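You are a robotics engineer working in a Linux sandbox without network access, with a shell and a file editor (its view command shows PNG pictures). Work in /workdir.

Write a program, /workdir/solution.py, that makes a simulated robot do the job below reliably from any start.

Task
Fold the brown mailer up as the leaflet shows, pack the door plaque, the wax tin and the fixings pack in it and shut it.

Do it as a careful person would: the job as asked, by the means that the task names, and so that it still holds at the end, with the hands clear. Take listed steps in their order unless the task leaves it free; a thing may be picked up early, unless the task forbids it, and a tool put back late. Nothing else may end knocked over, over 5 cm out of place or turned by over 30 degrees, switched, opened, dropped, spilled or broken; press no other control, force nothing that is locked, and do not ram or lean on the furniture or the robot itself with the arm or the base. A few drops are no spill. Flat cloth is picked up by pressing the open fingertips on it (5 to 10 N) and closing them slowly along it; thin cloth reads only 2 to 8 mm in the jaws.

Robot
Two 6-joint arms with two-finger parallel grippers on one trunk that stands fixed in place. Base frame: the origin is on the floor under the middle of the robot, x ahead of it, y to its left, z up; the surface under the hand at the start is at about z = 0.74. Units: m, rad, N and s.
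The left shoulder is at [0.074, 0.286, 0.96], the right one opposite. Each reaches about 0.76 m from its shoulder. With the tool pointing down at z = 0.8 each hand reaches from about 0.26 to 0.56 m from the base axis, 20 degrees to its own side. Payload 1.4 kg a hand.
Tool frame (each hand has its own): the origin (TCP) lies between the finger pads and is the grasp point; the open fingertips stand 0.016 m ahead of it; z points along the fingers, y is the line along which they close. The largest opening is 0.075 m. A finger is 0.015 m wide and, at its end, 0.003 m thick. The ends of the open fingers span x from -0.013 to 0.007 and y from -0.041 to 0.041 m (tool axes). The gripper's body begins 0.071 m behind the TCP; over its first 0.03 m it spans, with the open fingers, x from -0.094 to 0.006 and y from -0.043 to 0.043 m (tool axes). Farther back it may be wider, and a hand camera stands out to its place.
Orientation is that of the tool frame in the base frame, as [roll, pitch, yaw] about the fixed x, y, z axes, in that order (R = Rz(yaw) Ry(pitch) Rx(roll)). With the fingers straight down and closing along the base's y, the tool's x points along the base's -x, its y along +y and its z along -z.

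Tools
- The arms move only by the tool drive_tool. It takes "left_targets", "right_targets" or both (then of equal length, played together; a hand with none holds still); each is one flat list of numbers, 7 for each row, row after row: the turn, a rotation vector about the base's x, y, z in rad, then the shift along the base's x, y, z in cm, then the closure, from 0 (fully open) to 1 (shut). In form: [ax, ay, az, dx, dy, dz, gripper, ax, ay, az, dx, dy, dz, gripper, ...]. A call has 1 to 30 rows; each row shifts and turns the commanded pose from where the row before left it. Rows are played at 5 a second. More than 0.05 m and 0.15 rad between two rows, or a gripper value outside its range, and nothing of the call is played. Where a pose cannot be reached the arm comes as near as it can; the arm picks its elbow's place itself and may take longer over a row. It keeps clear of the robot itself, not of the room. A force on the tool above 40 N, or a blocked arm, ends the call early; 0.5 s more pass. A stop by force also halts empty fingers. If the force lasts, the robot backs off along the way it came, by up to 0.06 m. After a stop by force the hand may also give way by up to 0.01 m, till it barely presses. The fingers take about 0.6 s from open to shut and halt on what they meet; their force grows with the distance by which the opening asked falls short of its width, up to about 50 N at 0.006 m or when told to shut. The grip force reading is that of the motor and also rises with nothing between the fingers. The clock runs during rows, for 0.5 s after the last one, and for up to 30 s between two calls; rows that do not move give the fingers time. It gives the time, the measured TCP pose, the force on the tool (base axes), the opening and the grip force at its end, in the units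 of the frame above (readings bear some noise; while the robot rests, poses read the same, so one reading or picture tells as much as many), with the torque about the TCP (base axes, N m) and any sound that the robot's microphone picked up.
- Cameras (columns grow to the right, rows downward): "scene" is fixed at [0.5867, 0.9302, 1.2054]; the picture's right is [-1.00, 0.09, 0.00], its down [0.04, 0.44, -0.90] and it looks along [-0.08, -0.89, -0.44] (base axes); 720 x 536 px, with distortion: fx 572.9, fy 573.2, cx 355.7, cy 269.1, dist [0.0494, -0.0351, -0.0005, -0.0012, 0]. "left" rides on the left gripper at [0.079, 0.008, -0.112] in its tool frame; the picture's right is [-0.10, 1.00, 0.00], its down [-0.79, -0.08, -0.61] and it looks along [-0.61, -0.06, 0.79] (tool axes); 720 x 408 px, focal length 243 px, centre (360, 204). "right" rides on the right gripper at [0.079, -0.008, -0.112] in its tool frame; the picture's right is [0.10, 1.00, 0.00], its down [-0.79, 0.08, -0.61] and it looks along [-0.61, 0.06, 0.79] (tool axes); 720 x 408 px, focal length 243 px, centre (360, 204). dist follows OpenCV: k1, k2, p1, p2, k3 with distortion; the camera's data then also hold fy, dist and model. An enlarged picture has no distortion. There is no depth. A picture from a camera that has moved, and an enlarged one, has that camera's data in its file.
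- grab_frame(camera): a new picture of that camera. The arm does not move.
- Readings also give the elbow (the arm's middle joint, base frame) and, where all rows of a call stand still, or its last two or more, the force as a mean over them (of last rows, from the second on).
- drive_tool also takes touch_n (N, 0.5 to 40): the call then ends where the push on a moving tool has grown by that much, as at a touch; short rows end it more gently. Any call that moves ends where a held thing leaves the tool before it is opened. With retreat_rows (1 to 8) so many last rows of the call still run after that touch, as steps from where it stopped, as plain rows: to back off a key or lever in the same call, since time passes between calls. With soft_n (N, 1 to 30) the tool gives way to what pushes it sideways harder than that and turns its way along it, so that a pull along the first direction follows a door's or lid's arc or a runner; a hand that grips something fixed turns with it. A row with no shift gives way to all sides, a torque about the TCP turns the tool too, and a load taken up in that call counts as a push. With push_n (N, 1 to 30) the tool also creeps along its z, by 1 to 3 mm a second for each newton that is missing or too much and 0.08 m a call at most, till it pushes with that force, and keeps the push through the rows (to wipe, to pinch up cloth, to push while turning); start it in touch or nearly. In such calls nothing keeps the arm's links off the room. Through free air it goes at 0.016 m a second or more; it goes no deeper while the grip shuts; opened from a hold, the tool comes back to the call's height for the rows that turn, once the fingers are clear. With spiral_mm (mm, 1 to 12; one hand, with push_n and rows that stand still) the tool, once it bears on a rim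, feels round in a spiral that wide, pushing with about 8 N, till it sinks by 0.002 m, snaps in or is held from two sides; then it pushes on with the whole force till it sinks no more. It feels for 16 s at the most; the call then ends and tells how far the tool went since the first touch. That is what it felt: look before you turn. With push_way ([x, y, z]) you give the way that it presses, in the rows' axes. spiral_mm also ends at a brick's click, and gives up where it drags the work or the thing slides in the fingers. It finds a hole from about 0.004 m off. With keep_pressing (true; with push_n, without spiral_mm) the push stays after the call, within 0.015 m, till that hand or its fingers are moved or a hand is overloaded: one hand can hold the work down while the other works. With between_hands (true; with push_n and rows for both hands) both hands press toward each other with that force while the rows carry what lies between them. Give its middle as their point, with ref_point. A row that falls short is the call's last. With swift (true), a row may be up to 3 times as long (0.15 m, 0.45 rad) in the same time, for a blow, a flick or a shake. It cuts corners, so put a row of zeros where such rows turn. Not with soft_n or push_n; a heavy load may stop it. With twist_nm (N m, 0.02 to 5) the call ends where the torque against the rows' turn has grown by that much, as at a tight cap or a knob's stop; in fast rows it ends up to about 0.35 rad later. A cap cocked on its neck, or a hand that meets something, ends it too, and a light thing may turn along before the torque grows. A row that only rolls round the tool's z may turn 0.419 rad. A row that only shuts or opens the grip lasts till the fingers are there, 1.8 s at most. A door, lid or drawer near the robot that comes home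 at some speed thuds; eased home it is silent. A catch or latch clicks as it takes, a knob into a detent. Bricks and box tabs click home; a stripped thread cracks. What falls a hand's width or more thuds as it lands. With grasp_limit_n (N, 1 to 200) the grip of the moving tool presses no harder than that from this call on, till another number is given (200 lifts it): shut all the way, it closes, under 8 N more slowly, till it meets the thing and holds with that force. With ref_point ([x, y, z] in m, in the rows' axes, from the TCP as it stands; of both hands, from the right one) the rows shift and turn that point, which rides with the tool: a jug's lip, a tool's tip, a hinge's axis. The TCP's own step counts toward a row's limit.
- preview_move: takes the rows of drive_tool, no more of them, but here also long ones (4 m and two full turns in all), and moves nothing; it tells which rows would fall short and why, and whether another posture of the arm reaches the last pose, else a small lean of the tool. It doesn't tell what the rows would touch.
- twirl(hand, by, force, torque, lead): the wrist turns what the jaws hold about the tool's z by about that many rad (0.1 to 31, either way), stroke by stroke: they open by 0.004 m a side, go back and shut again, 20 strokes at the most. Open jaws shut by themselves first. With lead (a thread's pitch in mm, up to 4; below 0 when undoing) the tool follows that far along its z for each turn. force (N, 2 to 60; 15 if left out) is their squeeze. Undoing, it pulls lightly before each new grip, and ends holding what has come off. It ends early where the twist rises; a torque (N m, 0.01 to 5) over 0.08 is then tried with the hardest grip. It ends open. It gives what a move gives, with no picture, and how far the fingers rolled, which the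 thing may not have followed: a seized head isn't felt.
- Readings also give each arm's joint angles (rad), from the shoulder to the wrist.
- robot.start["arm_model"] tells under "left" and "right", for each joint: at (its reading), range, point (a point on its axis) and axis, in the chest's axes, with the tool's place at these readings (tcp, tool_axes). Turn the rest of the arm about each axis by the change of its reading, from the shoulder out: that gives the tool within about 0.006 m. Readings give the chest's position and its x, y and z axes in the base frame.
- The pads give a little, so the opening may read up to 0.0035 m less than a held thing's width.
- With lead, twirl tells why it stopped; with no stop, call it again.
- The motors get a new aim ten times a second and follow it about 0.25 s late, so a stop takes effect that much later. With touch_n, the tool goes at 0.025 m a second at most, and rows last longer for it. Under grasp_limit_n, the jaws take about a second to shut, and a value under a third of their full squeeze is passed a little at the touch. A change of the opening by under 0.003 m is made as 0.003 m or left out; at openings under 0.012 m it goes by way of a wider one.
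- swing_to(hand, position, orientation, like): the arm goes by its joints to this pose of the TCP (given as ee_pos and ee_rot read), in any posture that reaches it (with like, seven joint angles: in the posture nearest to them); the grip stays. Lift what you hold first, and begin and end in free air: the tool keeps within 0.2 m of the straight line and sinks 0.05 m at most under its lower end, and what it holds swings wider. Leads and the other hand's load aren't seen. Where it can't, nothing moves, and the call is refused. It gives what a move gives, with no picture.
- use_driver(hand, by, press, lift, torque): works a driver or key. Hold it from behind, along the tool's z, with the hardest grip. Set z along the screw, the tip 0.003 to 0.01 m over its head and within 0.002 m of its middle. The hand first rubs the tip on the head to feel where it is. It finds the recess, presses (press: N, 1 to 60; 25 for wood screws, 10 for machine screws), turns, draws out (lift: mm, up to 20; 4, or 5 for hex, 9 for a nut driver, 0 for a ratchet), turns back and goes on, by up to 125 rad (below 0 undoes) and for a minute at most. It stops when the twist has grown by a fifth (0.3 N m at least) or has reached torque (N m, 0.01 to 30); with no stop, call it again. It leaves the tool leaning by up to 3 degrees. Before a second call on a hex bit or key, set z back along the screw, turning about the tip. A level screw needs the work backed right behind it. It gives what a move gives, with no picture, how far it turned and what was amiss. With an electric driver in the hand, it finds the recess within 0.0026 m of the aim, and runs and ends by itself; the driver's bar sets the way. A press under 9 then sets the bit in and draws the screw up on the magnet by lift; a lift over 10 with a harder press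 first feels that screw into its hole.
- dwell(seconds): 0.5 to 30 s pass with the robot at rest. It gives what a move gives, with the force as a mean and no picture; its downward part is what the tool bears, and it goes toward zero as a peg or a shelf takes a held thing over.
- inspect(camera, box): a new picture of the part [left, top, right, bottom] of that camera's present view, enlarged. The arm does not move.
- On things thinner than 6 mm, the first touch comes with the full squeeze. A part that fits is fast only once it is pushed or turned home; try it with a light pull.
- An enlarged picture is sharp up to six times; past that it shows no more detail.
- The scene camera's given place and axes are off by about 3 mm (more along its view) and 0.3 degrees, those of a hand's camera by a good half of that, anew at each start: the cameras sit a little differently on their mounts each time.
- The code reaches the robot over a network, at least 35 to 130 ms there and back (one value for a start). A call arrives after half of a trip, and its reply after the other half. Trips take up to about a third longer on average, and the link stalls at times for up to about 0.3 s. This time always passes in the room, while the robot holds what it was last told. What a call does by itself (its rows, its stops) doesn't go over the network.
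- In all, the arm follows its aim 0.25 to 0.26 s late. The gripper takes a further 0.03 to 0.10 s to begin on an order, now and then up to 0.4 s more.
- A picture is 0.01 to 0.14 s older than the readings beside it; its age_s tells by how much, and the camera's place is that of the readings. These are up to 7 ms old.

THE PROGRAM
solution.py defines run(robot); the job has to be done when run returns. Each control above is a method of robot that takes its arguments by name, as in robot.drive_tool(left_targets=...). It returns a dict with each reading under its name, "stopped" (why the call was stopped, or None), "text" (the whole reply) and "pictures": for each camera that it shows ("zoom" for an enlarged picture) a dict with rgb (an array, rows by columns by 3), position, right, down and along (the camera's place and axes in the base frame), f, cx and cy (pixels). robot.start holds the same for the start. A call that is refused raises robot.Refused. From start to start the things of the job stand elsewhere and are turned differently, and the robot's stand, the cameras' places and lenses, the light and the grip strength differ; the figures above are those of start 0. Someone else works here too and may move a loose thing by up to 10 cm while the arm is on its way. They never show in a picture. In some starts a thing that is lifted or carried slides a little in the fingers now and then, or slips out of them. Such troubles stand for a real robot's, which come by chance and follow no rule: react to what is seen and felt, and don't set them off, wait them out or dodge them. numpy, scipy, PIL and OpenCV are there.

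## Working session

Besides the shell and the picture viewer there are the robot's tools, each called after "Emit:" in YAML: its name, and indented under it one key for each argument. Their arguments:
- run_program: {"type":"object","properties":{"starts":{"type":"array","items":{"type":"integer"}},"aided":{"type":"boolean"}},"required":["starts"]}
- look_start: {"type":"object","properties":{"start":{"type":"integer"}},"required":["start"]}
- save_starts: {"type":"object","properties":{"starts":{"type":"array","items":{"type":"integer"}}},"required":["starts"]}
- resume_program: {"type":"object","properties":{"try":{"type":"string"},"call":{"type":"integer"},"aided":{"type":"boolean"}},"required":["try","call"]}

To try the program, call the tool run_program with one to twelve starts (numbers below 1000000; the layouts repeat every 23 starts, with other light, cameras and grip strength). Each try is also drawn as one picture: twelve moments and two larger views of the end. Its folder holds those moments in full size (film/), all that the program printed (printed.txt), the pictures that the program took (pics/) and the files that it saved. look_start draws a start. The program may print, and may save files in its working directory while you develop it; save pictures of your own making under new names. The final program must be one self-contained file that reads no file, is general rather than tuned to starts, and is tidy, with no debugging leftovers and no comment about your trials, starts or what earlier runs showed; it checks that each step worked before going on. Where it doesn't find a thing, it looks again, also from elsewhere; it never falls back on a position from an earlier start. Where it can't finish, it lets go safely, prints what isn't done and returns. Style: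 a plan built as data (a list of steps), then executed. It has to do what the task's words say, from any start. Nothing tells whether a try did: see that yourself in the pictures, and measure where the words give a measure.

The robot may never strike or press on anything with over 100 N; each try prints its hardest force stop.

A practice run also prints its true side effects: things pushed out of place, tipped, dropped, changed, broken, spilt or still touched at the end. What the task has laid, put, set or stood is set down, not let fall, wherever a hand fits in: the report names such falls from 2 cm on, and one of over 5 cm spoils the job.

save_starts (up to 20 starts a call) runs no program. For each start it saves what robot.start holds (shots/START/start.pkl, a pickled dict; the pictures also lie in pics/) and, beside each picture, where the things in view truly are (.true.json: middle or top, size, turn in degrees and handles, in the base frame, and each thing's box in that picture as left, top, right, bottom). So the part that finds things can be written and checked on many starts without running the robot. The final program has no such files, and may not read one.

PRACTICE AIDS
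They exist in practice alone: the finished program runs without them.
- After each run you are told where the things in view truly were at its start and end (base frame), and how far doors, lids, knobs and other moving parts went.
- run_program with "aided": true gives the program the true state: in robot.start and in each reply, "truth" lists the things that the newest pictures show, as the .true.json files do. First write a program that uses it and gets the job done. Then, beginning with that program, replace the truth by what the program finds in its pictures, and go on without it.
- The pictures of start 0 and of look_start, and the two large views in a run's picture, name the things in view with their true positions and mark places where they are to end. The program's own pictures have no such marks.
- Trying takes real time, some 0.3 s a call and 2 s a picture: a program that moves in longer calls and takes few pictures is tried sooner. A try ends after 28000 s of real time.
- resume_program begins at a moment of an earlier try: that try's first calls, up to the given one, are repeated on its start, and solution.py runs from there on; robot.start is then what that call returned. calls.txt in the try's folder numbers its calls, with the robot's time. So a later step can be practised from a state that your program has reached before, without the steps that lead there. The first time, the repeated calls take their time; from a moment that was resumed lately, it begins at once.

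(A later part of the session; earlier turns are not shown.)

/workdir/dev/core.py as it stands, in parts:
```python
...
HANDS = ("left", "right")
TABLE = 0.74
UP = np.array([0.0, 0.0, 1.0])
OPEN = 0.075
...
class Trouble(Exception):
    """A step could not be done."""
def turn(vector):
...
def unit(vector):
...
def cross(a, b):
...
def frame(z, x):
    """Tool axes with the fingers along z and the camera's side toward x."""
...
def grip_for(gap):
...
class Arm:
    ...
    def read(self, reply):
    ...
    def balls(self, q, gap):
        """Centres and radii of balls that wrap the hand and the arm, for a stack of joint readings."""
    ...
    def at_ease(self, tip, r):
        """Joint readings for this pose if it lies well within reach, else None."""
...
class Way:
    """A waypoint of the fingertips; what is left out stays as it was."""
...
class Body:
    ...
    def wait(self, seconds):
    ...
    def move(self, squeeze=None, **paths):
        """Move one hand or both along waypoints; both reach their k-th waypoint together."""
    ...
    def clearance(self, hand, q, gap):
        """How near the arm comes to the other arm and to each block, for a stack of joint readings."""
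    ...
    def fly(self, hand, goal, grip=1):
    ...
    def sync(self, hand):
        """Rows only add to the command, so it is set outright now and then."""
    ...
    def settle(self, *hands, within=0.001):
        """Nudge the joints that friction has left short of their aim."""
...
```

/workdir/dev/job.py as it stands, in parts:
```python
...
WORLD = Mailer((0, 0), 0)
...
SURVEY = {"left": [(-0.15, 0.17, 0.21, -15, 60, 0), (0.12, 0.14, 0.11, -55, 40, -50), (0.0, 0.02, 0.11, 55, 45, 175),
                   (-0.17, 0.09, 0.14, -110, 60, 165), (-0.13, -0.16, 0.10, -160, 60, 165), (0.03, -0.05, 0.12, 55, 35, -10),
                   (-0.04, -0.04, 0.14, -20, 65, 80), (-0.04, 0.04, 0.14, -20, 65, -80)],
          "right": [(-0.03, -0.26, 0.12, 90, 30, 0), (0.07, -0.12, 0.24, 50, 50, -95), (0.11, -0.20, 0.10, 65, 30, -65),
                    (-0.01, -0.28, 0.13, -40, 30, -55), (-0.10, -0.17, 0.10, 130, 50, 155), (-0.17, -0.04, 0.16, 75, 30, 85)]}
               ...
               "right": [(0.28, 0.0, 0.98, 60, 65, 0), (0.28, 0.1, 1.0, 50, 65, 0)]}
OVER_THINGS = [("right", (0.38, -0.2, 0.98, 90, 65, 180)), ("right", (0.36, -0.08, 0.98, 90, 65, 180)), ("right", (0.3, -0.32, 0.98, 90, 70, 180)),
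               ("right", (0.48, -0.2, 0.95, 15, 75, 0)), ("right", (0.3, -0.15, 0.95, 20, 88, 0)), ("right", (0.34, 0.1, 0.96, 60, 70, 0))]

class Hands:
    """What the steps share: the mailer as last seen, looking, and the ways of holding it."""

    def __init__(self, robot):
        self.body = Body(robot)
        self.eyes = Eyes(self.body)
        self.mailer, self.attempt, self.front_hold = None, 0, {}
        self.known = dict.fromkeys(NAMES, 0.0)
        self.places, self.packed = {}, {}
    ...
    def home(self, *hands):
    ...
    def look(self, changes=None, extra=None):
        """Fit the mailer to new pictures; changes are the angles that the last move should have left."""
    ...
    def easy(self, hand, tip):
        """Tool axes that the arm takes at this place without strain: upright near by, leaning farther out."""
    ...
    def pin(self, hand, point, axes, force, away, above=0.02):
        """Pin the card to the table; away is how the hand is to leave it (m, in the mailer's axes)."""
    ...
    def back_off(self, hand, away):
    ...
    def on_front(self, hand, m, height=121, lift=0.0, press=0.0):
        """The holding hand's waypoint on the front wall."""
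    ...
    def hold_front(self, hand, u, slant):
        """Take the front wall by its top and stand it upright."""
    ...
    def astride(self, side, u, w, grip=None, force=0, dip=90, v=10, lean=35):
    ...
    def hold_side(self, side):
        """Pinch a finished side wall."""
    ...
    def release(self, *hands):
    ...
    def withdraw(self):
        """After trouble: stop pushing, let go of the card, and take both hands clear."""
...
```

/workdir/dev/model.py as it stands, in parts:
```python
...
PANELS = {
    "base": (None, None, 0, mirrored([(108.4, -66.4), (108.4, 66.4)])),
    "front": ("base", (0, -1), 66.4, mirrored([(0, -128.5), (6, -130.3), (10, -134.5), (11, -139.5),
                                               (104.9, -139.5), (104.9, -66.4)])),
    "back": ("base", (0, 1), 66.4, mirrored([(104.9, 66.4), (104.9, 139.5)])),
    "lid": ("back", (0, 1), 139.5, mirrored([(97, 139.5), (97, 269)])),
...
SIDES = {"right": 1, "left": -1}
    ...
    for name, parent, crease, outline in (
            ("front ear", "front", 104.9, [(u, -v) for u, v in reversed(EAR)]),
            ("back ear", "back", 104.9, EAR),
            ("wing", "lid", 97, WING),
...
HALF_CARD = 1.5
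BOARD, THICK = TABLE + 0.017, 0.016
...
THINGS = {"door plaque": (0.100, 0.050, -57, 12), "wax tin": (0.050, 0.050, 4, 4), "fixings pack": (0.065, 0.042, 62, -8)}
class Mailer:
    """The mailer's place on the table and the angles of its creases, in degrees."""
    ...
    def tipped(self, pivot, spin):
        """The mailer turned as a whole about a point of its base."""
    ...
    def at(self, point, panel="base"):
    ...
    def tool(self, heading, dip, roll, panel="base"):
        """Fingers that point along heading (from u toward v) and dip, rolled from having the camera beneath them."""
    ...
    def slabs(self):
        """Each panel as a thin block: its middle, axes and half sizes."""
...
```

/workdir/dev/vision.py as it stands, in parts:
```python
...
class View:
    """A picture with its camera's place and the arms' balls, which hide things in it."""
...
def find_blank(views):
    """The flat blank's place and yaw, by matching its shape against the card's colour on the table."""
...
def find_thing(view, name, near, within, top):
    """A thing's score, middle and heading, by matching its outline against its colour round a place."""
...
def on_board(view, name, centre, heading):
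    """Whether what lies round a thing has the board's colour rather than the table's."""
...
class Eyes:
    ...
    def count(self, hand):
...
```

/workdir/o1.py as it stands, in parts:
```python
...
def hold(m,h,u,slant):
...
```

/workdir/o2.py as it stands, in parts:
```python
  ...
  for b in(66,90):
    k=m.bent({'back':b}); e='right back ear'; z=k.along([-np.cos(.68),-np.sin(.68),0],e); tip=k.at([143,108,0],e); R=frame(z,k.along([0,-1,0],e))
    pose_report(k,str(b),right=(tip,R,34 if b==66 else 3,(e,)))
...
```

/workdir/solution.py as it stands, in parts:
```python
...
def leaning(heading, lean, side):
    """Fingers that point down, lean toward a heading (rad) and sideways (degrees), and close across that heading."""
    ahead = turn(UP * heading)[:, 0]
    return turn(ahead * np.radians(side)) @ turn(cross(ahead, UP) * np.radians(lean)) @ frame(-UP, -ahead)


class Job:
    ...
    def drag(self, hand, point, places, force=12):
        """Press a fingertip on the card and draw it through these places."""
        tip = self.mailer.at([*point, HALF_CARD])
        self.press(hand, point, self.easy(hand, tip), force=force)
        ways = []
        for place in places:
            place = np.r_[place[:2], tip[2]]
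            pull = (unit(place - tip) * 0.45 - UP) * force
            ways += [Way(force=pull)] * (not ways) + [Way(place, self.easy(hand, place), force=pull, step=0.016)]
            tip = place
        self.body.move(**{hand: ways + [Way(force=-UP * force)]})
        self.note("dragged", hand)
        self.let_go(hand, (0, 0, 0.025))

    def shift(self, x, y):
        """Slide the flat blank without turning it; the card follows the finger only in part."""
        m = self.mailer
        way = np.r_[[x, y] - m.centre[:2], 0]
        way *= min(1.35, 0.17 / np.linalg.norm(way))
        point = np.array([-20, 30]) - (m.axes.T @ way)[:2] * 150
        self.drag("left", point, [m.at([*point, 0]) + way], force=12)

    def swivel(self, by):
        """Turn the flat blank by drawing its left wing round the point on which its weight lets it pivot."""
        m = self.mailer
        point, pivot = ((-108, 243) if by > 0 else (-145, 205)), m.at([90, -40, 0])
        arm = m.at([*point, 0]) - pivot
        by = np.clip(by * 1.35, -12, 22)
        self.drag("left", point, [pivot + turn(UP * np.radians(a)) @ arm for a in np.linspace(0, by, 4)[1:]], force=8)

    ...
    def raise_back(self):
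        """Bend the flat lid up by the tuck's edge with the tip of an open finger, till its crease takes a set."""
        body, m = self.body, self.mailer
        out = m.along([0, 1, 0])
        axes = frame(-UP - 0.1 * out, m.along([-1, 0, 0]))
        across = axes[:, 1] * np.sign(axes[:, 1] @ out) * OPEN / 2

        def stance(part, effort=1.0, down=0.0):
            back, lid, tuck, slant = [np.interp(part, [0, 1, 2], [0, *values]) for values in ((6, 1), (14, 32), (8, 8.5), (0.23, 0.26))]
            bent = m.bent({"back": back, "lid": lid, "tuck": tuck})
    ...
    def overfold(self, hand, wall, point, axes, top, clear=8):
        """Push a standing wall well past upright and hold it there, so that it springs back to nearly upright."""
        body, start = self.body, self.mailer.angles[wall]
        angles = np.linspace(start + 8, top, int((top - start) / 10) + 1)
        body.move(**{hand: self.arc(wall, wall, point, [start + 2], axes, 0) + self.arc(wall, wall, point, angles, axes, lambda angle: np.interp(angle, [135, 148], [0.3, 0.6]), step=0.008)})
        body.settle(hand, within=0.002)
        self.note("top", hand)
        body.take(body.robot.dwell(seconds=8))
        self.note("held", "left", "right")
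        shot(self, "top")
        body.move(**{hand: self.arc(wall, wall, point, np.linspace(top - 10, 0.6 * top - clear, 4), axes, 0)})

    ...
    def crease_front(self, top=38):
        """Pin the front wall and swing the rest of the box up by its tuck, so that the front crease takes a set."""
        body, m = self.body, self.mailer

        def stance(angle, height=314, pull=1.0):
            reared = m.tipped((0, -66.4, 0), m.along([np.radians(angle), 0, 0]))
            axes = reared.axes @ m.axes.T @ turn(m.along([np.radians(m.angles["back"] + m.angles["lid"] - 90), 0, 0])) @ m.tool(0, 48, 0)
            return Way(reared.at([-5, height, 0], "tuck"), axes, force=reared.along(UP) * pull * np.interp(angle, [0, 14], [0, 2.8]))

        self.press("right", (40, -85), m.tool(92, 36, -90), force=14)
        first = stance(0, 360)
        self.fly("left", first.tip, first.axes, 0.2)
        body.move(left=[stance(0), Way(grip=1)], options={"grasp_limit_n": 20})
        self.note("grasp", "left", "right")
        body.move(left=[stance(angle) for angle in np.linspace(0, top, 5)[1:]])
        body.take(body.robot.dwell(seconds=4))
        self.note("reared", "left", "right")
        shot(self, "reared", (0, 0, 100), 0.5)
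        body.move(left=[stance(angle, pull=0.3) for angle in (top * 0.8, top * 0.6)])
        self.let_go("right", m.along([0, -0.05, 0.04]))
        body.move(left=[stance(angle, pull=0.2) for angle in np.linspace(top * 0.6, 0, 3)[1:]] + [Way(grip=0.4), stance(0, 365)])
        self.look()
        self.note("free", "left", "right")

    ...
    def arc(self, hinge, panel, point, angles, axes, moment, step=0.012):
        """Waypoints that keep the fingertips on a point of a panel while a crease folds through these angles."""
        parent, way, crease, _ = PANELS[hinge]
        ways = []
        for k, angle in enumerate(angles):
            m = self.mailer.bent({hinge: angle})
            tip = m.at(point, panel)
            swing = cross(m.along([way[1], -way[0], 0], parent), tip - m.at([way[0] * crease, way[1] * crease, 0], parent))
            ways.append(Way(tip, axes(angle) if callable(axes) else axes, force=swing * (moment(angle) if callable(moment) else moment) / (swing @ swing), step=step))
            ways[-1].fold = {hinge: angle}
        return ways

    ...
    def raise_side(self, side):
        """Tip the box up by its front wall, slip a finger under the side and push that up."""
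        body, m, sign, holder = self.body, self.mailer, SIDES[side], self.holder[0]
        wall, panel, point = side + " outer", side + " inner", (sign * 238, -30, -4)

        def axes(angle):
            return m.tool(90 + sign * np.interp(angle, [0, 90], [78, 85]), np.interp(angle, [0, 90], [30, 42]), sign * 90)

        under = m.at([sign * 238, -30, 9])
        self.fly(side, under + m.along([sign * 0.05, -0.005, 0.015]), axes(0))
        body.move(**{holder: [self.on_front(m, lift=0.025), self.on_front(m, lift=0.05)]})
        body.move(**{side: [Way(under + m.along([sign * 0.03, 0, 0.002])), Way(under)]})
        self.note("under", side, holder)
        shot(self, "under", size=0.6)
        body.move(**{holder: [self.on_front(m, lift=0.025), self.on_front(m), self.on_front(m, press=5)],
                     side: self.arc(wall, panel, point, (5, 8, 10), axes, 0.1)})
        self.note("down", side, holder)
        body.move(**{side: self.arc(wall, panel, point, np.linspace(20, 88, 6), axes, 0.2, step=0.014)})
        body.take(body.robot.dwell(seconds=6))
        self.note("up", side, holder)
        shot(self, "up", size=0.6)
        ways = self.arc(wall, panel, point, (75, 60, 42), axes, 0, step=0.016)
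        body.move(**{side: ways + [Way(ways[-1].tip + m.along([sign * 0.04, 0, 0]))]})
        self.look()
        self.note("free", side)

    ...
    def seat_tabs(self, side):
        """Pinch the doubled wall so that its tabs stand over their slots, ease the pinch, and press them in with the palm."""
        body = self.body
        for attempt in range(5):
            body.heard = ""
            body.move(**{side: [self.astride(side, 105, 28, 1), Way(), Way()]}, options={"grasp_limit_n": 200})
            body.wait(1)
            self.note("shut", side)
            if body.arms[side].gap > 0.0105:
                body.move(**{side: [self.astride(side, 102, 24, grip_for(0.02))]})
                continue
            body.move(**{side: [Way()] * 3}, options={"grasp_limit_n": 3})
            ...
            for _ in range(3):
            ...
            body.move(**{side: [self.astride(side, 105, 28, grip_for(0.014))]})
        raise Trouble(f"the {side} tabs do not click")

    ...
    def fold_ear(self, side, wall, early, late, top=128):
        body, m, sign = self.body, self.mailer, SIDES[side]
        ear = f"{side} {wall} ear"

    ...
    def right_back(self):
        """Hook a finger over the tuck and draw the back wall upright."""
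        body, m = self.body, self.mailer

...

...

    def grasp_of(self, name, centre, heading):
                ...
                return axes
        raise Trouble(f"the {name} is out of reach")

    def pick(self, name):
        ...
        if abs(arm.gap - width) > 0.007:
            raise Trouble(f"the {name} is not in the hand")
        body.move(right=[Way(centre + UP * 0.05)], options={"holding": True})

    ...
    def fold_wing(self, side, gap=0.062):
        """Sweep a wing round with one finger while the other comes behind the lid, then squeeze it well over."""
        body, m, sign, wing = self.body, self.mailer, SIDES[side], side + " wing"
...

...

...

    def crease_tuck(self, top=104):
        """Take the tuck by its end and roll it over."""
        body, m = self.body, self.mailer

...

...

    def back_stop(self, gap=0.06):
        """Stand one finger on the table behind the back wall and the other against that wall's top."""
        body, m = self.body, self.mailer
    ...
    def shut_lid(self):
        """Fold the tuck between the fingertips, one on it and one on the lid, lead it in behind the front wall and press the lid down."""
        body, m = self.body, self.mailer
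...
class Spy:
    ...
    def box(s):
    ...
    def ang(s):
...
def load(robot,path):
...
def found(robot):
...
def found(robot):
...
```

```bash
cd /workdir && python3 - <<'P'
s=open('dev/job.py').read()
old=s[s.index('OVER_THINGS = '):s.index('class Hands:')]
s=s.replace(old,'''OVER_THINGS = [(0.5, -0.17, 1.02, 80, 50, 160), (0.38, -0.22, 1.02, -40, 70, -160), (0.35, -0.02, 0.97, -30, 65, 180), (0.24, 0.0, 1.02, 90, 65, 125)]


''')
open('dev/job.py','w').write(s)
P
cat > dev/steps.py <<'E'


def leaning(heading, lean, side):
    """Fingers that point down, lean toward a heading (rad) and sideways (degrees), and close across that heading."""
    ahead = turn(UP * heading)[:, 0]
    return turn(ahead * np.radians(side)) @ turn(cross(ahead, UP) * np.radians(lean)) @ frame(-UP, -ahead)


def arc(m, hinge, panel, point, angles, axes, moment=0.0, step=0.012):
    """Waypoints that keep the fingertips on a point of a panel while a crease folds through these angles."""
    parent, way, crease, _ = PANELS[hinge]
    ways = []
    for angle, twist in zip(angles, np.broadcast_to(moment, len(angles))):
        tip = m.bent({hinge: angle}).at(point, panel)
        swing = cross(m.along([way[1], -way[0], 0], parent), tip - m.at([way[0] * crease, way[1] * crease, 0], parent))
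        ways.append(Way(tip, axes(angle), force=swing * twist / (swing @ swing), step=step))
    return ways


def sweep(start, end, pitch):
    """Angles from just past start to end, at most pitch apart."""
    return np.linspace(start, end, max(2, int(np.ceil(abs(end - start) / pitch)) + 1))[1:]


class Job(Hands):
    """The steps of the plan."""

    def find_mailer(self):
        self.home("left", "right")
        views = [self.eyes.view(name) for name in ("scene", *HANDS)[:1 + 2 * self.attempt]]
        self.mailer = find_blank(views)
        self.look()

    def survey(self, hand):
        """Look at the blank from many sides, to learn how far the hand is from where it reads."""
        body, arm = self.body, self.body.arms[hand]
        self.home(HANDS[hand == "left"])
        for pose in SURVEY[hand]:
            tip, axes = self.mailer.at([0, 55, 0]) + pose[:3] + UP * 0.02 * self.attempt, WORLD.tool(*pose[3:])
            for shift in (0, 0.05, -0.05, 0.1):
                place = tip + unit((tip - arm.points[0]) * [1, 1, 0]) * shift
                q = arm.at_ease(place, axes)
                if q is not None and q[2] > 0.8 and body.clearance(hand, q[None], 0).min() > 0.035:
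                    self.fly(hand, place, axes)
                    self.look(extra=hand)
                    break
            if self.eyes.count(hand) >= 7:
                break
        self.home(hand)
        self.note("free", hand)
        if self.eyes.count(hand) < 5:
            raise Trouble(f"the {hand} camera does not see the blank well")

    def drag(self, point, places, force):
        """Press a fingertip on the card and draw it through these places."""
        tip = self.mailer.at([*point, HALF_CARD])
        self.pin("left", tuple(point), self.easy("left", tip), force, (0, 0, 0.03))
        ways = []
        for place in places:
            place = np.r_[place[:2], tip[2]]
            pull = (unit(place - tip) * 0.45 - UP) * force
            ways += [Way(force=pull)] * (not ways) + [Way(place, self.easy("left", place), force=pull, step=0.016)]
            tip = place
        self.body.move(left=ways + [Way(force=-UP * force)])
        self.note("dragged", "left")
        self.release("left")

    def shift(self, goal):
        """Slide the flat blank without turning it; the card follows the finger only in part."""
        m = self.mailer
        way = np.r_[goal - m.centre[:2], 0]
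        way *= min(1.35, 0.17 / np.linalg.norm(way))
        point = np.array([-20, 30]) - (m.axes.T @ way)[:2] * 150
        self.drag(point, [m.at([*point, 0]) + way], 12)
        self.mailer = Mailer(m.centre + way / 1.35, m.yaw)

    def swivel(self, by):
        """Turn the flat blank by drawing its left wing round the point on which its weight lets it pivot."""
        m = self.mailer
        point, pivot = ((-108, 243) if by > 0 else (-145, 205)), m.at([90, -40, 0])
        lever, by = m.at([*point, 0]) - pivot, np.clip(by * 1.35, -12, 22)
        self.drag(point, [pivot + turn(UP * np.radians(a)) @ lever for a in np.linspace(0, by, 4)[1:]], 8)
        self.mailer = Mailer(pivot + turn(UP * np.radians(by / 1.35)) @ (m.centre - pivot), m.yaw + by / 1.35)

    def lay_out(self, x, y, yaw):
        """Bring the flat blank to where both hands can work on it."""
        self.home("right")
        for _ in range(22):
            m = self.mailer
            turning = abs(yaw - m.yaw) > 3
            goal = np.array([np.interp(m.yaw, [-60, -35], ends) for ends in ((0.35, x + 0.01), (0.29, y))] if turning else [x, y])
            if np.linalg.norm(goal - m.centre[:2]) > (0.045 if turning else 0.008):
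                self.shift(goal)
            elif turning:
                self.swivel(yaw - m.yaw)
            else:
                return
            self.look()

    def pin_base(self):
        self.pin("right", (-35, -25), self.mailer.tool(92, 36, -90), 18, (0, 0, 0.04))

    def raise_lid(self):
        """Bend the flat lid up by the tuck's edge with the tip of an open finger, till its crease takes a set."""
        self.pin_base()
        self.look()
        body, m = self.body, self.mailer
        out = m.along([0, 1, 0])
        axes = frame(-UP - 0.1 * out, m.along([-1, 0, 0]))
        across = axes[:, 1] * np.sign(axes[:, 1] @ out) * OPEN / 2

        def stance(part, effort=1.0, down=0.0):
            back, lid, tuck, slant = [np.interp(part, [0, 1, 2], [0, *values]) for values in ((6, 1), (14, 32), (8, 8.5), (0.23, 0.26))]
            bent = m.bent({"back": back, "lid": lid, "tuck": tuck})
            force = bent.along([0, -1, slant], "tuck") * np.interp(part, [0.2, 1], [7, 10.5]) * effort - UP * down
            return Way(bent.at([-55, 336, -1.2], "tuck") - across, axes, force=np.r_[force, cross(across, force)],
                       step=np.interp(part, [0.04, 0.2, 0.6], [0.001, 0.003, 0.006]))

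        first = stance(0)
        self.fly("left", first.tip + out * 0.011 + UP * 0.016, axes, 0)
        body.settle("left")
        body.move(left=[Way(first.tip + out * 0.011, step=0.003), Way(force=-UP * 2), Way()])
        self.note("down", "left")
        body.move(left=[Way(first.tip, step=0.003)] + [stance(0, effort, 2.5) for effort in np.linspace(0, 1, 5)] + [Way()])
        self.note("in", "left")
        body.move(left=[stance(0, down=1.2), stance(0)] + [stance(part) for part in (0.04, 0.2, 0.6, 1)])
        self.note("yield", "left")
        body.move(left=[stance(part) for part in (1.5, 2)])
        body.wait(4)
        self.note("held", "left", "right")
        rest = stance(0.6, 0)
        body.move(left=[stance(1, 0.6), rest, Way(rest.tip + out * 0.02), Way(rest.tip + out * 0.02 + UP * 0.03)])
        body.sync("left")
        self.look({"back": 0, "lid": 9, "tuck": 1})
        self.note("free", "left")

    def stand_back(self):
        """Slip a finger under the tuck and swing lid and back wall up."""
        self.pin_base()
        body, m, point = self.body, self.mailer, (-72, 305, -5)

        def axes(angle):
            return m.tool(np.interp(angle, [10, 85], [-10, -35]), 26, -90)

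        start, under = m.angles["back"], min(12, (m.at([0, 305, 0], "tuck")[2] - TABLE) * 1000 - 6)
        self.fly("left", m.at([-107, 305, -under], "tuck"), axes(start))
        body.move(left=[Way(m.at([-72, 305, -under], "tuck"))])
        body.move(left=[Way(m.bent({"lid": 22}).at(point, "tuck"), force=UP)] +
                  arc(m.bent({"lid": 30, "tuck": 2}), "back", "tuck", point, sweep(start, 90, 15), axes, 0.3, 0.016))
        self.note("up", "left")
        body.wait(3)
        ways = arc(m.bent({"lid": 14}), "back", "tuck", point, (85, 65, 42), axes, 0, 0.02)
        body.move(left=ways + [Way(ways[-1].tip + m.along([-0.03, 0.02, 0]))])
        self.release("right")
        self.look({"back": 45, "lid": 12, "tuck": 1})
        self.note("free", "left")

    def overfold(self, hand, wall, point, axes, top):
        """Push a standing wall well past upright and hold it there, so that it springs back to nearly upright."""
        body, m = self.body, self.mailer
        angles = sweep(m.angles[wall], top, 10)
        body.move(**{hand: arc(m, wall, wall, point, [m.angles[wall] + 2], axes) +
                     arc(m, wall, wall, point, angles, axes, np.interp(angles, [135, 148], [0.3, 0.6]), 0.008)})
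        body.settle(hand, within=0.002)
        body.wait(8)
        self.note("held", "left", "right")
        body.move(**{hand: arc(m, wall, wall, point, np.linspace(top - 10, 0.6 * top - 8, 4), axes)})

    def fold_back(self):
        body, m, point = self.body, self.mailer, (0, 130, -4)

        def axes(angle):
            return m.tool(-70, np.interp(angle, [60, 150], [32, 70]), -80)

        self.pin("right", (40, -48), m.tool(92, 33, -90), 18, (0, -0.03, 0.04))
        first = m.bent({"back": m.angles["back"] - 8}).at(point, "back")
        self.fly("left", first + m.along([-0.02, 0.075, 0.025]), axes(m.angles["back"]))
        body.move(left=[Way(first + m.along([-0.01, 0.04, 0.01]), step=0.02), Way(first)])
        self.note("behind", "left")
        self.overfold("left", "back", point, axes, 151)
        self.back_off("left", (-0.01, 0.05, 0.04))
        self.release("right")
        self.look({"back": 88, "lid": 0, "tuck": 0, "left back ear": -20, "right back ear": -20})
        self.note("free", "left")

    def crease_front(self, top=38):
        """Pin the front wall and swing the rest of the box up by its tuck, so that the front crease takes a set."""
        body, m = self.body, self.mailer

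        def stance(angle, height=314, pull=1.0):
            reared = m.tipped((0, -66.4, 0), m.along([np.radians(angle), 0, 0]))
            axes = turn(m.along([np.radians(angle + m.angles["back"] + m.angles["lid"] - 90), 0, 0])) @ m.tool(0, 48, 0)
            return Way(reared.at([-5, height, 0], "tuck"), axes, force=reared.along(UP) * pull * np.interp(angle, [0, 14], [0, 2.8]))

        self.pin("right", (40, -85), m.tool(92, 36, -90), 14, (0, -0.05, 0.04))
        first = stance(0, 360)
        self.fly("left", first.tip, first.axes, 0.2)
        body.move(left=[stance(0), Way(grip=1)], squeeze=20)
        self.note("grasp", "left", "right")
        body.move(left=[stance(angle) for angle in np.linspace(0, top, 5)[1:]])
        body.wait(4)
        self.note("reared", "left", "right")
        body.move(left=[stance(angle, pull=0.3) for angle in (top * 0.8, top * 0.6)])
        self.release("right")
        body.move(left=[stance(angle, pull=0.2) for angle in (top * 0.3, 0)] + [Way(grip=0.4), stance(0, 365)])
        self.look({"front": 19})
        self.note("free", "left", "right")

    def fold_front(self):
        body, m, arm = self.body, self.mailer, self.body.arms["right"]

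        def axes(angle):
            return m.tool(95, np.interp(angle, [60, 138], [29, 48]), 90)

        self.pin("left", (-40, 8), m.tool(15, 82, 15), 22, (-0.02, -0.01, 0.1), above=0.03)
        start = m.at([55, -152, 16])
        self.fly("right", start, axes(0))
        if m.angles["front"] < 30:
            body.move(right=[Way(np.r_[start[:2], TABLE], step=0.004), Way(force=-UP * 2.5), Way()])
            self.note("table", "right")
            low = np.r_[start[:2], arm.pose()[0][2] + 0.006]
            body.move(right=[Way(low, force=np.zeros(3)), Way(low + m.along([0, 0.03, 0]), step=0.008)])
        self.overfold("right", "front", (55, -122, -4), axes, 136)
        self.back_off("right", (0, -0.05, 0.03))
        self.release("left")
        self.look({"front": 76})
        self.note("free", "right")

    def slide(self, hold, *places, leave=None):
        """Slide the box by its front wall through these places; leave is the way to go from it then."""
        hand = hold[0]
        self.hold_front(*hold)
        if not self.body.arms[HANDS[hand == "left"]].busy:
            self.home(HANDS[hand == "left"])
        m, ways = self.mailer, []
        for place in places[-1:] if self.attempt and abs(m.yaw - places[-1][2]) < 30 else places:
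            for x, y, yaw in np.linspace(np.r_[m.centre[:2], m.yaw], place, 5)[1:]:
                m = Mailer((x, y), yaw, m.angles)
                ways.append(self.on_front(hand, m))
        self.body.move(**{hand: ways})
        self.mailer = m
        self.note("there", hand)
        if leave:
            self.release(hand)
        self.look()
        if leave:
            self.back_off(hand, leave)
        self.note("free", hand)

    def fold_ear(self, side, wall, early, late, top):
        """Sweep an ear round with one finger; early and late are the hand's attitudes at the start and the end."""
        body, m, sign, ear = self.body, self.mailer, SIDES[side], f"{side} {wall} ear"
        if side == "left":
            self.pin("right", (70, -5), m.tool(160, 42, 90), 18, (0.1, 0, 0.08))
        else:
            self.release("right")
            self.pin("left", (-40, -10), m.tool(20, 65, 0), 16, (0, 0.03, 0.12))

        def stance(angle, moment=0.1):
            upright = m.bent({wall: np.interp(angle, [30, 100], [m.angles[wall], 84])})
            point = (sign * 151, (1 if wall == "back" else -1) * np.interp(angle, [30, 120], [92, 82]), -4)
            axes = m.tool(*np.add(early, np.subtract(late, early) * np.clip(angle / 128, 0, 1)))
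            return arc(upright, ear, ear, point, [angle], lambda _: axes, moment, 0.009)[0]

        start, top = m.angles[ear], top + 6 * self.attempt
        first, behind = stance(start, 0), -unit(m.along(UP, ear) * [1, 1, 0])
        self.fly(side, first.tip + behind * 0.036 + UP * 0.008, first.axes)
        body.move(**{side: [Way(first.tip + behind * 0.015)]})
        body.settle(side, within=0.002)
        body.move(**{side: [first] + [stance(angle) for angle in sweep(start, top, 14)]})
        body.wait(6)
        self.note("top", side)
        ways = [stance(angle, 0) for angle in np.linspace(top - 15, 70, 4)]
        body.move(**{side: ways + [Way(ways[-1].tip - ways[-1].axes[:, 2] * 0.03)]})
        self.look({ear: 84})
        self.note("free", side)

    def raise_side(self, side, hold):
        """Tip the box up by its front wall, slip a finger under the side and push that up."""
        self.hold_front(*hold)
        body, m, sign, holder = self.body, self.mailer, SIDES[side], hold[0]
        wall, panel, point = side + " outer", side + " inner", (sign * 238, -30, -4)

        def axes(angle):
            return m.tool(90 + sign * np.interp(angle, [0, 90], [78, 85]), np.interp(angle, [0, 90], [30, 42]), sign * 90)

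        start = m.angles[wall]
        under = m.at([sign * 238, -30, 9]) if start < 12 else m.at([sign * 238, -30, -14], panel)
        self.fly(side, under + m.along([sign * 0.05, -0.005, 0.015], panel), axes(start)) if start < 12 else self.fly(side, under + m.along([sign * 0.05, 0, 0]), axes(start))
        if start < 12:
            body.move(**{holder: [self.on_front(holder, m, lift=0.025), self.on_front(holder, m, lift=0.05)]})
            body.move(**{side: [Way(under + m.along([sign * 0.03, 0, 0.002])), Way(under)]})
            self.note("under", side, holder)
            body.move(**{holder: [self.on_front(holder, m, lift=0.025), self.on_front(holder, m), self.on_front(holder, m, press=5)],
                         side: arc(m, wall, panel, point, (5, 8, 10), axes, 0.1)})
        else:
            body.move(**{side: [Way(under)], holder: [self.on_front(holder, m, press=5)]})
        body.move(**{side: arc(m, wall, panel, point, sweep(max(start, 10), 90, 14), axes, 0.2, 0.014)})
        body.wait(6)
        self.note("up", side, holder)
        ways = arc(m, wall, panel, point, (75, 60, 42), axes, 0, 0.016)
        body.move(**{side: ways + [Way(ways[-1].tip + m.along([sign * 0.04, 0, 0]))]})
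        self.look({wall: 42})
        self.note("free", side)

    def right_back(self, hold):
        """Hook a finger over the tuck and draw the back wall upright."""
        self.hold_front(*hold)
        body, m = self.body, self.mailer

        def stance(angle, height=312):
            return Way(m.bent({"back": angle}).at([-50, height, -14], "tuck"), m.tool(78, np.interp(angle, [55, 95], [56, 68]), 0), step=0.02)

        start = m.angles["back"] - 3
        first = stance(start, 355)
        self.fly("left", first.tip, first.axes)
        body.move(left=[stance(angle) for angle in np.linspace(start, 94 + 3 * self.attempt, 4)])
        self.note("drawn", "left")
        body.move(left=[stance(82), stance(74), stance(74, 360)])
        self.look({"back": 87, "lid": 2})
        self.note("free", "left")

    def roll_side(self, side, hold=None, gap=0.056):
        """Push the inner wall over the top with one finger, straddle the side, and seat its tabs."""
        if hold:
            self.hold_front(*hold)
        else:
            self.hold_side(HANDS[side == "left"])
            self.release(side)
            self.look()
        body, m, sign = self.body, self.mailer, SIDES[side]
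        wall, panel, out = side + " outer", side + " inner", m.along([sign, 0, 0])

        def stance(fold, moment=0.2):
            bent = m.bent({wall: min(90 + fold, 90), side + " top": max(fold, 0), panel: 0})
            axes = self.astride(side, 0, 0, dip=np.interp(fold, [-45, 0, 80], [42, 62, 90]), lean=np.interp(fold, [0, 80], [28, 35])).axes
            across = axes[:, 1] * np.sign(axes[:, 1] @ out) * gap / 2
            force = bent.along(UP, panel) * moment / np.interp(fold, [0, 10], [0.124, 0.051])
            return Way(bent.at([sign * 232, 5, -4], panel) + across, axes, force=np.r_[force, cross(-across, force)], step=0.01)

        start = m.angles[wall] - 90
        first = stance(start - 8, 0)
        self.fly(side, first.tip + out * 0.045, first.axes, grip_for(gap))
        body.move(**{side: [first] + [stance(fold) for fold in np.linspace(start + 5, 0, 4)]})
        self.note("upright", side)
        body.move(**{side: [stance(fold) for fold in (10, 25, 40, 55, 70, 82)]})
        self.note("82", side)
        body.move(**{side: [self.astride(side, *way) for way in ((87, 70, None, 3), (86, 50, None, 3), (86, 30, None, 1), (95, 29, grip_for(0.032)))]}, squeeze=200)
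        self.note("32", side)
        self.seat_tabs(side)
        body.move(**{side: [Way(), Way()]}, squeeze=40)
        body.arms[side].busy = ("side",)
        self.known.update({wall: 89, side + " top": 81, panel: 99, side + " front ear": 90, side + " back ear": 90})
        self.mailer = m.bent(self.known)
        self.note("free", side)

    def seat_tabs(self, side):
        """Pinch the doubled wall so that its tabs stand over their slots, ease the pinch, and press them in with the palm."""
        body = self.body
        for attempt in range(6):
            body.heard = ""
            body.move(**{side: [self.astride(side, 105, 28, 1), Way(), Way()]}, squeeze=200)
            body.wait(1)
            self.note("shut", side)
            if body.arms[side].gap < 0.005:
                break
            if body.arms[side].gap > 0.0105:
                body.move(**{side: [self.astride(side, 102, 24, grip_for(0.02))]})
                continue
            body.move(**{side: [Way()] * 3}, squeeze=3)
            body.move(**{side: [self.astride(side, 105, w, force=force) for w, force in ((19, 0), (14, 3), (13, 8), (13, 12 + attempt))]})
            for _ in range(3):
                body.wait(2)
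                self.note("palm", side)
                if "click" in body.heard:
                    return body.move(**{side: [self.astride(side, 105, 22)]})
            body.move(**{side: [self.astride(side, 105, 28, grip_for(0.014))]})
        raise Trouble(f"the {side} tabs do not click")

    def spot(self, view, name, near, within):
        """Where a view shows a thing, on the board or on the table, or None."""
        score, centre, heading = find_thing(view, name, near, within, BOARD + THICK)
        if score > 0.2 and (self.in_box(centre) or not on_board(view, name, centre, heading)):
            score, centre, heading = find_thing(view, name, centre, 0.03, TABLE + THICK + 0.003 * self.in_box(centre))
        self.found(name, score, centre, heading)
        return (centre, heading) if score > 0.45 else None

    def in_box(self, point):
        return bool((np.abs((point - self.mailer.centre) @ self.mailer.axes)[:2] < [0.095, 0.06]).all())

    def locate(self, name):
        for pose in OVER_THINGS:
            self.fly("right", np.array(pose[:3]), WORLD.tool(*pose[3:]))
            view = self.eyes.view("right")
            for other in THINGS:
                if other not in self.packed and other not in self.places:
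                    place = self.spot(view, other, np.array([0.4, -0.1, 0]), 0.36)
                    if place:
                        self.places[other] = place
            if name in self.places:
                return
        raise Trouble(f"the {name} is not to be seen")

    def grasp_of(self, name, centre, heading):
        """A hand and its attitude on a thing: as nearly as one reaches the attitude that it needs in the box."""
        length, width, _, side = THINGS[name]
        choices = [(abs(lean - 28) + 2 * abs(tilt - side / 2) + 14 * (hand == "left"), hand, way, lean, tilt) for hand in HANDS
                   for way in heading + np.arange(0, 6.2, np.pi if length > width else np.pi / 4)
                   for lean in (28, 36, 20, 12, 4, -4) for tilt in (side / 2, -5, 5, -11, 11)]
        self.body.obstacles = self.mailer.slabs()
        for _, hand, way, lean, tilt in sorted(choices):
            axes, arm = leaning(way, lean, tilt), self.body.arms[hand]
            joints = arm.at_ease(centre, axes)
            if joints is not None and self.body.clearance(hand, joints[None], OPEN)[0, 2:].min() > 0.008 and arm.at_ease(centre + UP * 0.045, axes) is not None:
                log("grasp", name, hand, round(np.degrees(way)), lean, tilt, np.round(joints, 2))
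                return hand, axes
        raise Trouble(f"the {name} is out of reach")

    def pick(self, name):
        """Look at the thing again from just above it, since it may have been moved, then take it."""
        body, (length, width) = self.body, THINGS[name][:2]
        for _ in range(6):
            if name not in self.places:
                self.locate(name)
            expected, heading = self.places[name]
            if self.in_box(expected):
                self.packed[name] = self.places.pop(name)
                return
            hand, axes = self.grasp_of(name, expected, heading)
            over, arm = np.r_[expected[:2], BOARD + 0.032], body.arms[hand]
            self.home(HANDS[hand == "left"])
            self.fly(hand, over + UP * 0.022, axes, grip_for(width + 0.022))
            body.move(**{hand: [Way(over, step=0.008)]})
            body.settle(hand)
            place = self.spot(self.eyes.view(hand), name, expected, 0.11)
            del self.places[name]
            if place:
                askew = (place[1] - heading + np.pi / 2) % np.pi - np.pi / 2 if length > width else 0
                if np.linalg.norm(place[0] - expected) < 0.015 and abs(askew) < 0.15:
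                    break
                self.places[name] = place
            body.move(**{hand: [Way(over + UP * 0.025)]})
        else:
            raise Trouble(f"the {name} does not stay put")
        centre, axes = place[0], turn(UP * askew) @ axes
        low = centre + UP * (abs(axes[2, 1]) * (width / 2 + 0.011) - 0.006)
        body.move(**{hand: [Way(np.r_[centre[:2], centre[2] + 0.022], axes, step=0.006), Way(low + UP * 0.006, step=0.007), Way(low, step=0.003), Way(force=-UP * 2), Way()]})
        self.note("board", hand)
        floor = arm.pose()[0][2] - low[2] + centre[2] - 0.006 - 0.002
        body.move(**{hand: [Way(np.r_[centre[:2], arm.pose()[0][2] + 0.001], force=np.zeros(3)), Way(grip=1)]}, squeeze=14)
        body.wait(0.5)
        self.note("grasp", hand)
        if abs(arm.gap - width) > 0.007:
            raise Trouble(f"the {name} is not in the hand")
        along = axes.T @ unit(cross(axes[:, 1], UP))
        arm.load = [(*along * k, width * 400) for k in np.linspace(-1, 1, 4) * (length - width * 0.7) * 500]
        arm.busy = ("thing", name, *arm.pose()[:2], floor)
        body.move(**{hand: [Way(centre + UP * 0.05)]})

    def put(self, hand, name):
        body, m, arm, (_, width, u, side) = self.body, self.mailer, self.body.arms[hand], THINGS[name]

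        def above(w, ahead=0.0, **more):
            tilt = side + (hand == "right") * np.interp(w, [75, 112], [0, 10])
            return Way(m.at([u, 2 - ahead * 1000, w]), leaning(np.radians(m.yaw + 90), 28, tilt), **more)

        first = above(112)
        self.fly(hand, first.tip, first.axes)
        self.note("over", hand)
        if abs(arm.gap - width) > 0.007:
            raise Trouble(f"the {name} has slipped out of the hand")
        ahead = self.overhang(hand, name)
        body.move(**{hand: [above(88, ahead)]})
        body.settle(hand, within=0.002)
        body.move(**{hand: [above(16, ahead), above(5, ahead, step=0.004), Way(force=-UP * 3), Way()]})
        self.note("down", hand)
        arm.load, arm.busy = [], None
        body.move(**{hand: [Way(grip=grip_for(width + 0.008), force=np.zeros(3)), Way(), above(30, ahead), above(100, step=0.016)]})
        self.packed[name] = m.at([u, 0, 10]), np.radians(m.yaw + 90)

    def overhang(self, hand, name):
        """How far the middle of the held thing lies ahead of the fingertips, seen as if it still lay where it was taken."""
        arm, view = self.body.arms[hand], self.eyes.view(hand)
        _, _, tip, axes, floor = arm.busy
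        back = axes @ arm.pose()[1].T
        view.place, view.axes, view.balls = tip + back @ (view.place - arm.pose()[0]), back @ view.axes, (view.balls[0] @ back.T, view.balls[1])
        score, centre, _ = find_thing(view, name, tip, 0.03, floor + THICK)
        ahead = unit(cross(axes[:, 1], UP))
        ahead = (centre - tip) @ ahead * np.sign(ahead @ -axes[:, 0])
        log("overhang", round(score, 2), round(ahead * 1000, 1))
        return float(np.clip(ahead, -0.02, 0.02)) if score > 0.35 else 0.0

    def pack(self, name):
        if not any(arm.load for arm in self.body.arms.values()):
            for hand in HANDS:
                self.home(hand)
            self.look()
            self.pick(name)
        for hand, arm in self.body.arms.items():
            if arm.load:
                self.put(hand, name)
                self.spot(self.eyes.view(hand), name, self.packed[name][0], 0.05)
                self.note("free", hand)

    def fold_wing(self, side, hold, gap=0.062):
        """Sweep a wing round with one finger while the other comes behind the lid, then squeeze it well over."""
        self.hold_front(*hold)
        self.look()
        body, m, sign, wing = self.body, self.mailer, SIDES[side], side + " wing"
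        axes = m.tool(180, 12, 0) if side == "right" else m.tool(0, 40, 180)

        def stance(out, ahead, height, push=(0, 0), gap=gap):
            across = m.along([0, 0, gap / 2], "lid")
            force = m.along([sign * push[0], 0, push[1]], "lid")
            return Way(m.at([sign * (97 + out), 139.5 + height, ahead], "lid") - across, axes, grip_for(gap), np.r_[force, cross(across, force)], 0.009)

        first = stance(50, -20, 58)
        self.fly(side, first.tip, axes, first.grip)
        body.settle(side, within=0.002)
        self.note("behind", side)
        ways = []
        for angle, radius, height, give in ((0, 50, 58, 0), (20, 50, 58, 8), (45, 50, 58, 11), (70, 50, 58, 11), (90, 47, 62, 6), (115, 48, 66, 0), (135, 55, 70, 0)):
            c, s = np.cos(np.radians(angle)), np.sin(np.radians(angle))
            ways += [stance(radius * c + 3 * s, radius * s - 3 * c + give, height, np.array([-s, c]) * 160 / radius * min(1, angle / 20)), Way()]
        body.move(**{side: ways})
        self.note("135", side)
        body.move(**{side: [stance(-48, 34, 70, gap=0.046), stance(-52, 26, 70, gap=0.029), Way()]})
        body.wait(6)
        self.note("held", side)
        body.move(**{side: [stance(-36, 27, 68, gap=0.034), stance(-15, 32, 66, gap=0.044), stance(25, 34, 64, gap=0.048)]})
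        self.look({wing: 89})
        self.note("free", side)

    def crease_tuck(self, hold, top=104):
        """Take the tuck by its end and roll it over."""
        self.hold_front(*hold)
        body, m = self.body, self.mailer

        def stance(angle, u=74, moment=0.0):
            axes = turn(m.along([np.radians(m.angles["back"] + m.angles["lid"] + angle - 90), 0, 0])) @ m.tool(180, 10, 0)
            return Way(m.bent({"tuck": angle}).at([u, 300, 0], "tuck"), axes, force=np.r_[0, 0, 0, m.along([moment, 0, 0])])

        start = m.angles["tuck"]
        first = stance(start, 120)
        self.fly("right", first.tip, first.axes, 0.45)
        body.move(right=[stance(start)])
        body.settle("right", within=0.002)
        body.move(right=[Way(grip=1)], squeeze=40)
        self.note("grasp", "right")
        body.move(right=[stance(angle, moment=0.26) for angle in sweep(start, top, 21)])
        body.wait(6)
        self.note("held", "right")
        body.move(right=[stance(80), stance(58), Way(grip=0.65), Way(), stance(58, 125)])
        self.look({"tuck": 57})
        self.note("free", "right")

    def back_stop(self, gap=0.06):
        """Stand one finger on the table behind the back wall and the other against that wall's top."""
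        body, m = self.body, self.mailer
        axes = m.tool(191, 32, 90)
        foot = -axes[:, 1] * np.sign(axes[2, 1]) * (gap / 2 + 0.002)
        self.fly("right", m.at([40, 95, 20]) - foot, axes, grip_for(gap))
        body.move(right=[Way(m.at([18, 90, 7]) - foot)])
        body.settle("right", within=0.002)
        body.arms["right"].busy = ("pin", None, (0.02, 0.02, 0.02))
        body.move(right=[Way(m.at([18, 81, 6]) - foot, step=0.004), Way(m.at([18, 81, -1.5]) - foot, step=0.004)] +
                  [Way(force=np.r_[-UP * force, cross(foot, -UP * force)]) for force in (3, 10)])
        self.look()
        self.note("free", "right")

    def shut_lid(self):
        """Fold the tuck between the fingertips, one on it and one on the lid, lead it in behind the front wall and press the lid down."""
        self.back_stop()
        body, m = self.body, self.mailer

        def attitude(dip):
            axes = m.tool(90, dip, 90)
            return axes, axes[:, 1] * np.sign(axes[:, 1] @ m.along([0, 1, 0]))

        def pinching(lid, tuck, dip, push=0.0):
            bent, (axes, across) = m.bent({"lid": lid, "tuck": tuck}), attitude(dip)
            near, normal = bent.at([0, 309, -2], "tuck"), bent.along(UP, "lid")
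            gap = min((bent.at([0, 269, -2], "lid") - near) @ normal / (across @ normal) + np.interp(tuck, [60, 115], [0.025, 0.002]), 0.07)
            return Way(near + across * gap / 2, axes, grip_for(gap), bent.along([0, -push, push / 4], "lid"), 0.008)

        def pressing(lid, dip, gap, along, down):
            bent, (axes, across) = m.bent({"lid": lid}), attitude(dip)
            force = bent.along([0, -along, down], "lid")
            return Way(bent.at([0, 227, -2], "lid") - across * gap / 2, axes, grip_for(gap), np.r_[force, cross(across * gap / 2, force) * (along < 4)], 0.008)

        lid, tuck = m.angles["lid"], m.angles["tuck"]
        first = pinching(lid, tuck, 80)
        self.fly("left", first.tip + UP * 0.03, first.axes, first.grip)
        body.settle("left", within=0.002)
        for way in ((lid, tuck, 80), (18, 78, 83, 3), (28, 96, 84, 5), (37, 110, 80, 7), (45, 120, 73, 8), (54, 120, 66, 8)):
            body.move(left=[pinching(*way)])
            self.note(str(way[:2]), "left")
        for way in ((62, 61, 0.045, 7, 2), (70, 59, 0.045, 7, 3), (76, 64, 0.046, 5, 3), (80, 76, 0.05, 3, 4), (84, 86, 0.058, 1, 5), (90, 86, 0.062, 0, 6), (90, 86, 0.062, 0, 11)):
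            body.move(left=[pressing(*way)])
            self.note(str(way[:2]), "left")
        body.wait(8)
        self.back_off("left", (0, 0, 0.06))
        self.release("right")
        self.mailer = m.bent({"lid": 58})
        body.wait(3)
        self.look({"lid": 91, "tuck": 90})
        self.note("free", "left")
E
python3 - <<'P'
s=open('/workdir/dev/steps.py').read()
s=s.replace("""        self.fly(side, under + m.along([sign * 0.05, -0.005, 0.015], panel), axes(start)) if start < 12 else self.fly(side, under + m.along([sign * 0.05, 0, 0]), axes(start))
""","""        self.fly(side, under + m.along([sign * 0.05, -0.005, 0.015 * (start < 12)]), axes(start))
""")
open('/workdir/dev/steps.py','w').write(s)
P
cat > dev/plan.py <<'E'


def folded(panel, low, high=180):
    return lambda job: low <= job.mailer.angles[panel] <= high


def lies_at(x, y, yaw, within=0.013):
    return lambda job: np.linalg.norm(job.mailer.centre[:2] - (x, y)) < within and abs(job.mailer.yaw - yaw) < 4


def packed(name):
    return lambda job: name in job.packed


def lid_off_table(job):
    return job.mailer.at([0, 305, 0], "tuck")[2] > TABLE + 0.017


# A step is repeated till its test passes; without a test, till it meets no trouble.
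Step = namedtuple("Step", "name action arguments test tries", defaults=((), None, 3))
FLAT_PLACE, EAR_PLACE, FAR_PLACE = (0.405, 0.19, -25), (0.385, 0.31, -88), (0.385, 0.35, -87)
BOX_PLACE, SHUT_PLACE = (0.385, 0.145, -90), (0.378, 0.14, -97)
BY_LEFT, BY_RIGHT, BY_LEFT_LOW = ("left", -45, 77), ("right", 45, -68), ("left", -55, 48)
PLAN = [
    Step("find the blank", Job.find_mailer),
    Step("measure the left arm", Job.survey, ("left",)),
    Step("lay the blank out", Job.lay_out, FLAT_PLACE, lies_at(*FLAT_PLACE)),
    Step("measure the right arm", Job.survey, ("right",)),
    Step("bend the lid off the table", Job.raise_lid, (), lid_off_table, 6),
    Step("raise the back wall", Job.stand_back, (), folded("back", 32)),
    Step("fold the back wall up", Job.fold_back, (), folded("back", 80)),
    Step("crease the front wall", Job.crease_front, (), folded("front", 12)),
    Step("fold the front wall up", Job.fold_front, (), folded("front", 66)),
    Step("turn the mailer", Job.slide, (("left", -70, 77), [(0.39, 0.31, -40), EAR_PLACE], (0, 0.05, 0.03)), lies_at(*EAR_PLACE)),
    Step("fold the left back ear in", Job.fold_ear, ("left", "back", (20, 45, 230), (22, 50, 215), 138), folded("left back ear", 76)),
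    Step("fold the left front ear in", Job.fold_ear, ("left", "front", (28, 25, -65), (14, 35, -85), 127), folded("left front ear", 76)),
    Step("fold the right back ear in", Job.fold_ear, ("right", "back", (188, 21, -62), (166, 37, -52), 143), folded("right back ear", 76)),
    Step("fold the right front ear in", Job.fold_ear, ("right", "front", (180, 29, -50), (195, 28, -58), 142), folded("right front ear", 76)),
    Step("make room on the right", Job.slide, (BY_LEFT, [FAR_PLACE]), lies_at(*FAR_PLACE)),
    Step("raise the right side wall", Job.raise_side, ("right", BY_LEFT), folded("right outer", 28)),
    Step("bring the mailer to the middle", Job.slide, (BY_LEFT, [BOX_PLACE], (0, 0.15, 0.04)), lies_at(*BOX_PLACE)),
    Step("raise the left side wall", Job.raise_side, ("left", BY_RIGHT), folded("left outer", 28)),
    Step("draw the back wall upright", Job.right_back, (BY_RIGHT,), folded("back", 83)),
    Step("roll the left inner wall down", Job.roll_side, ("left", BY_RIGHT), None, 2),
    Step("roll the right inner wall down", Job.roll_side, ("right",), None, 2),
    *[Step(f"pack the {name}", Job.pack, (name,), packed(name), 5) for name in THINGS],
    Step("set the box straight", Job.slide, (BY_RIGHT, [(0.385, 0.145, -88)]), lies_at(0.385, 0.145, -88)),
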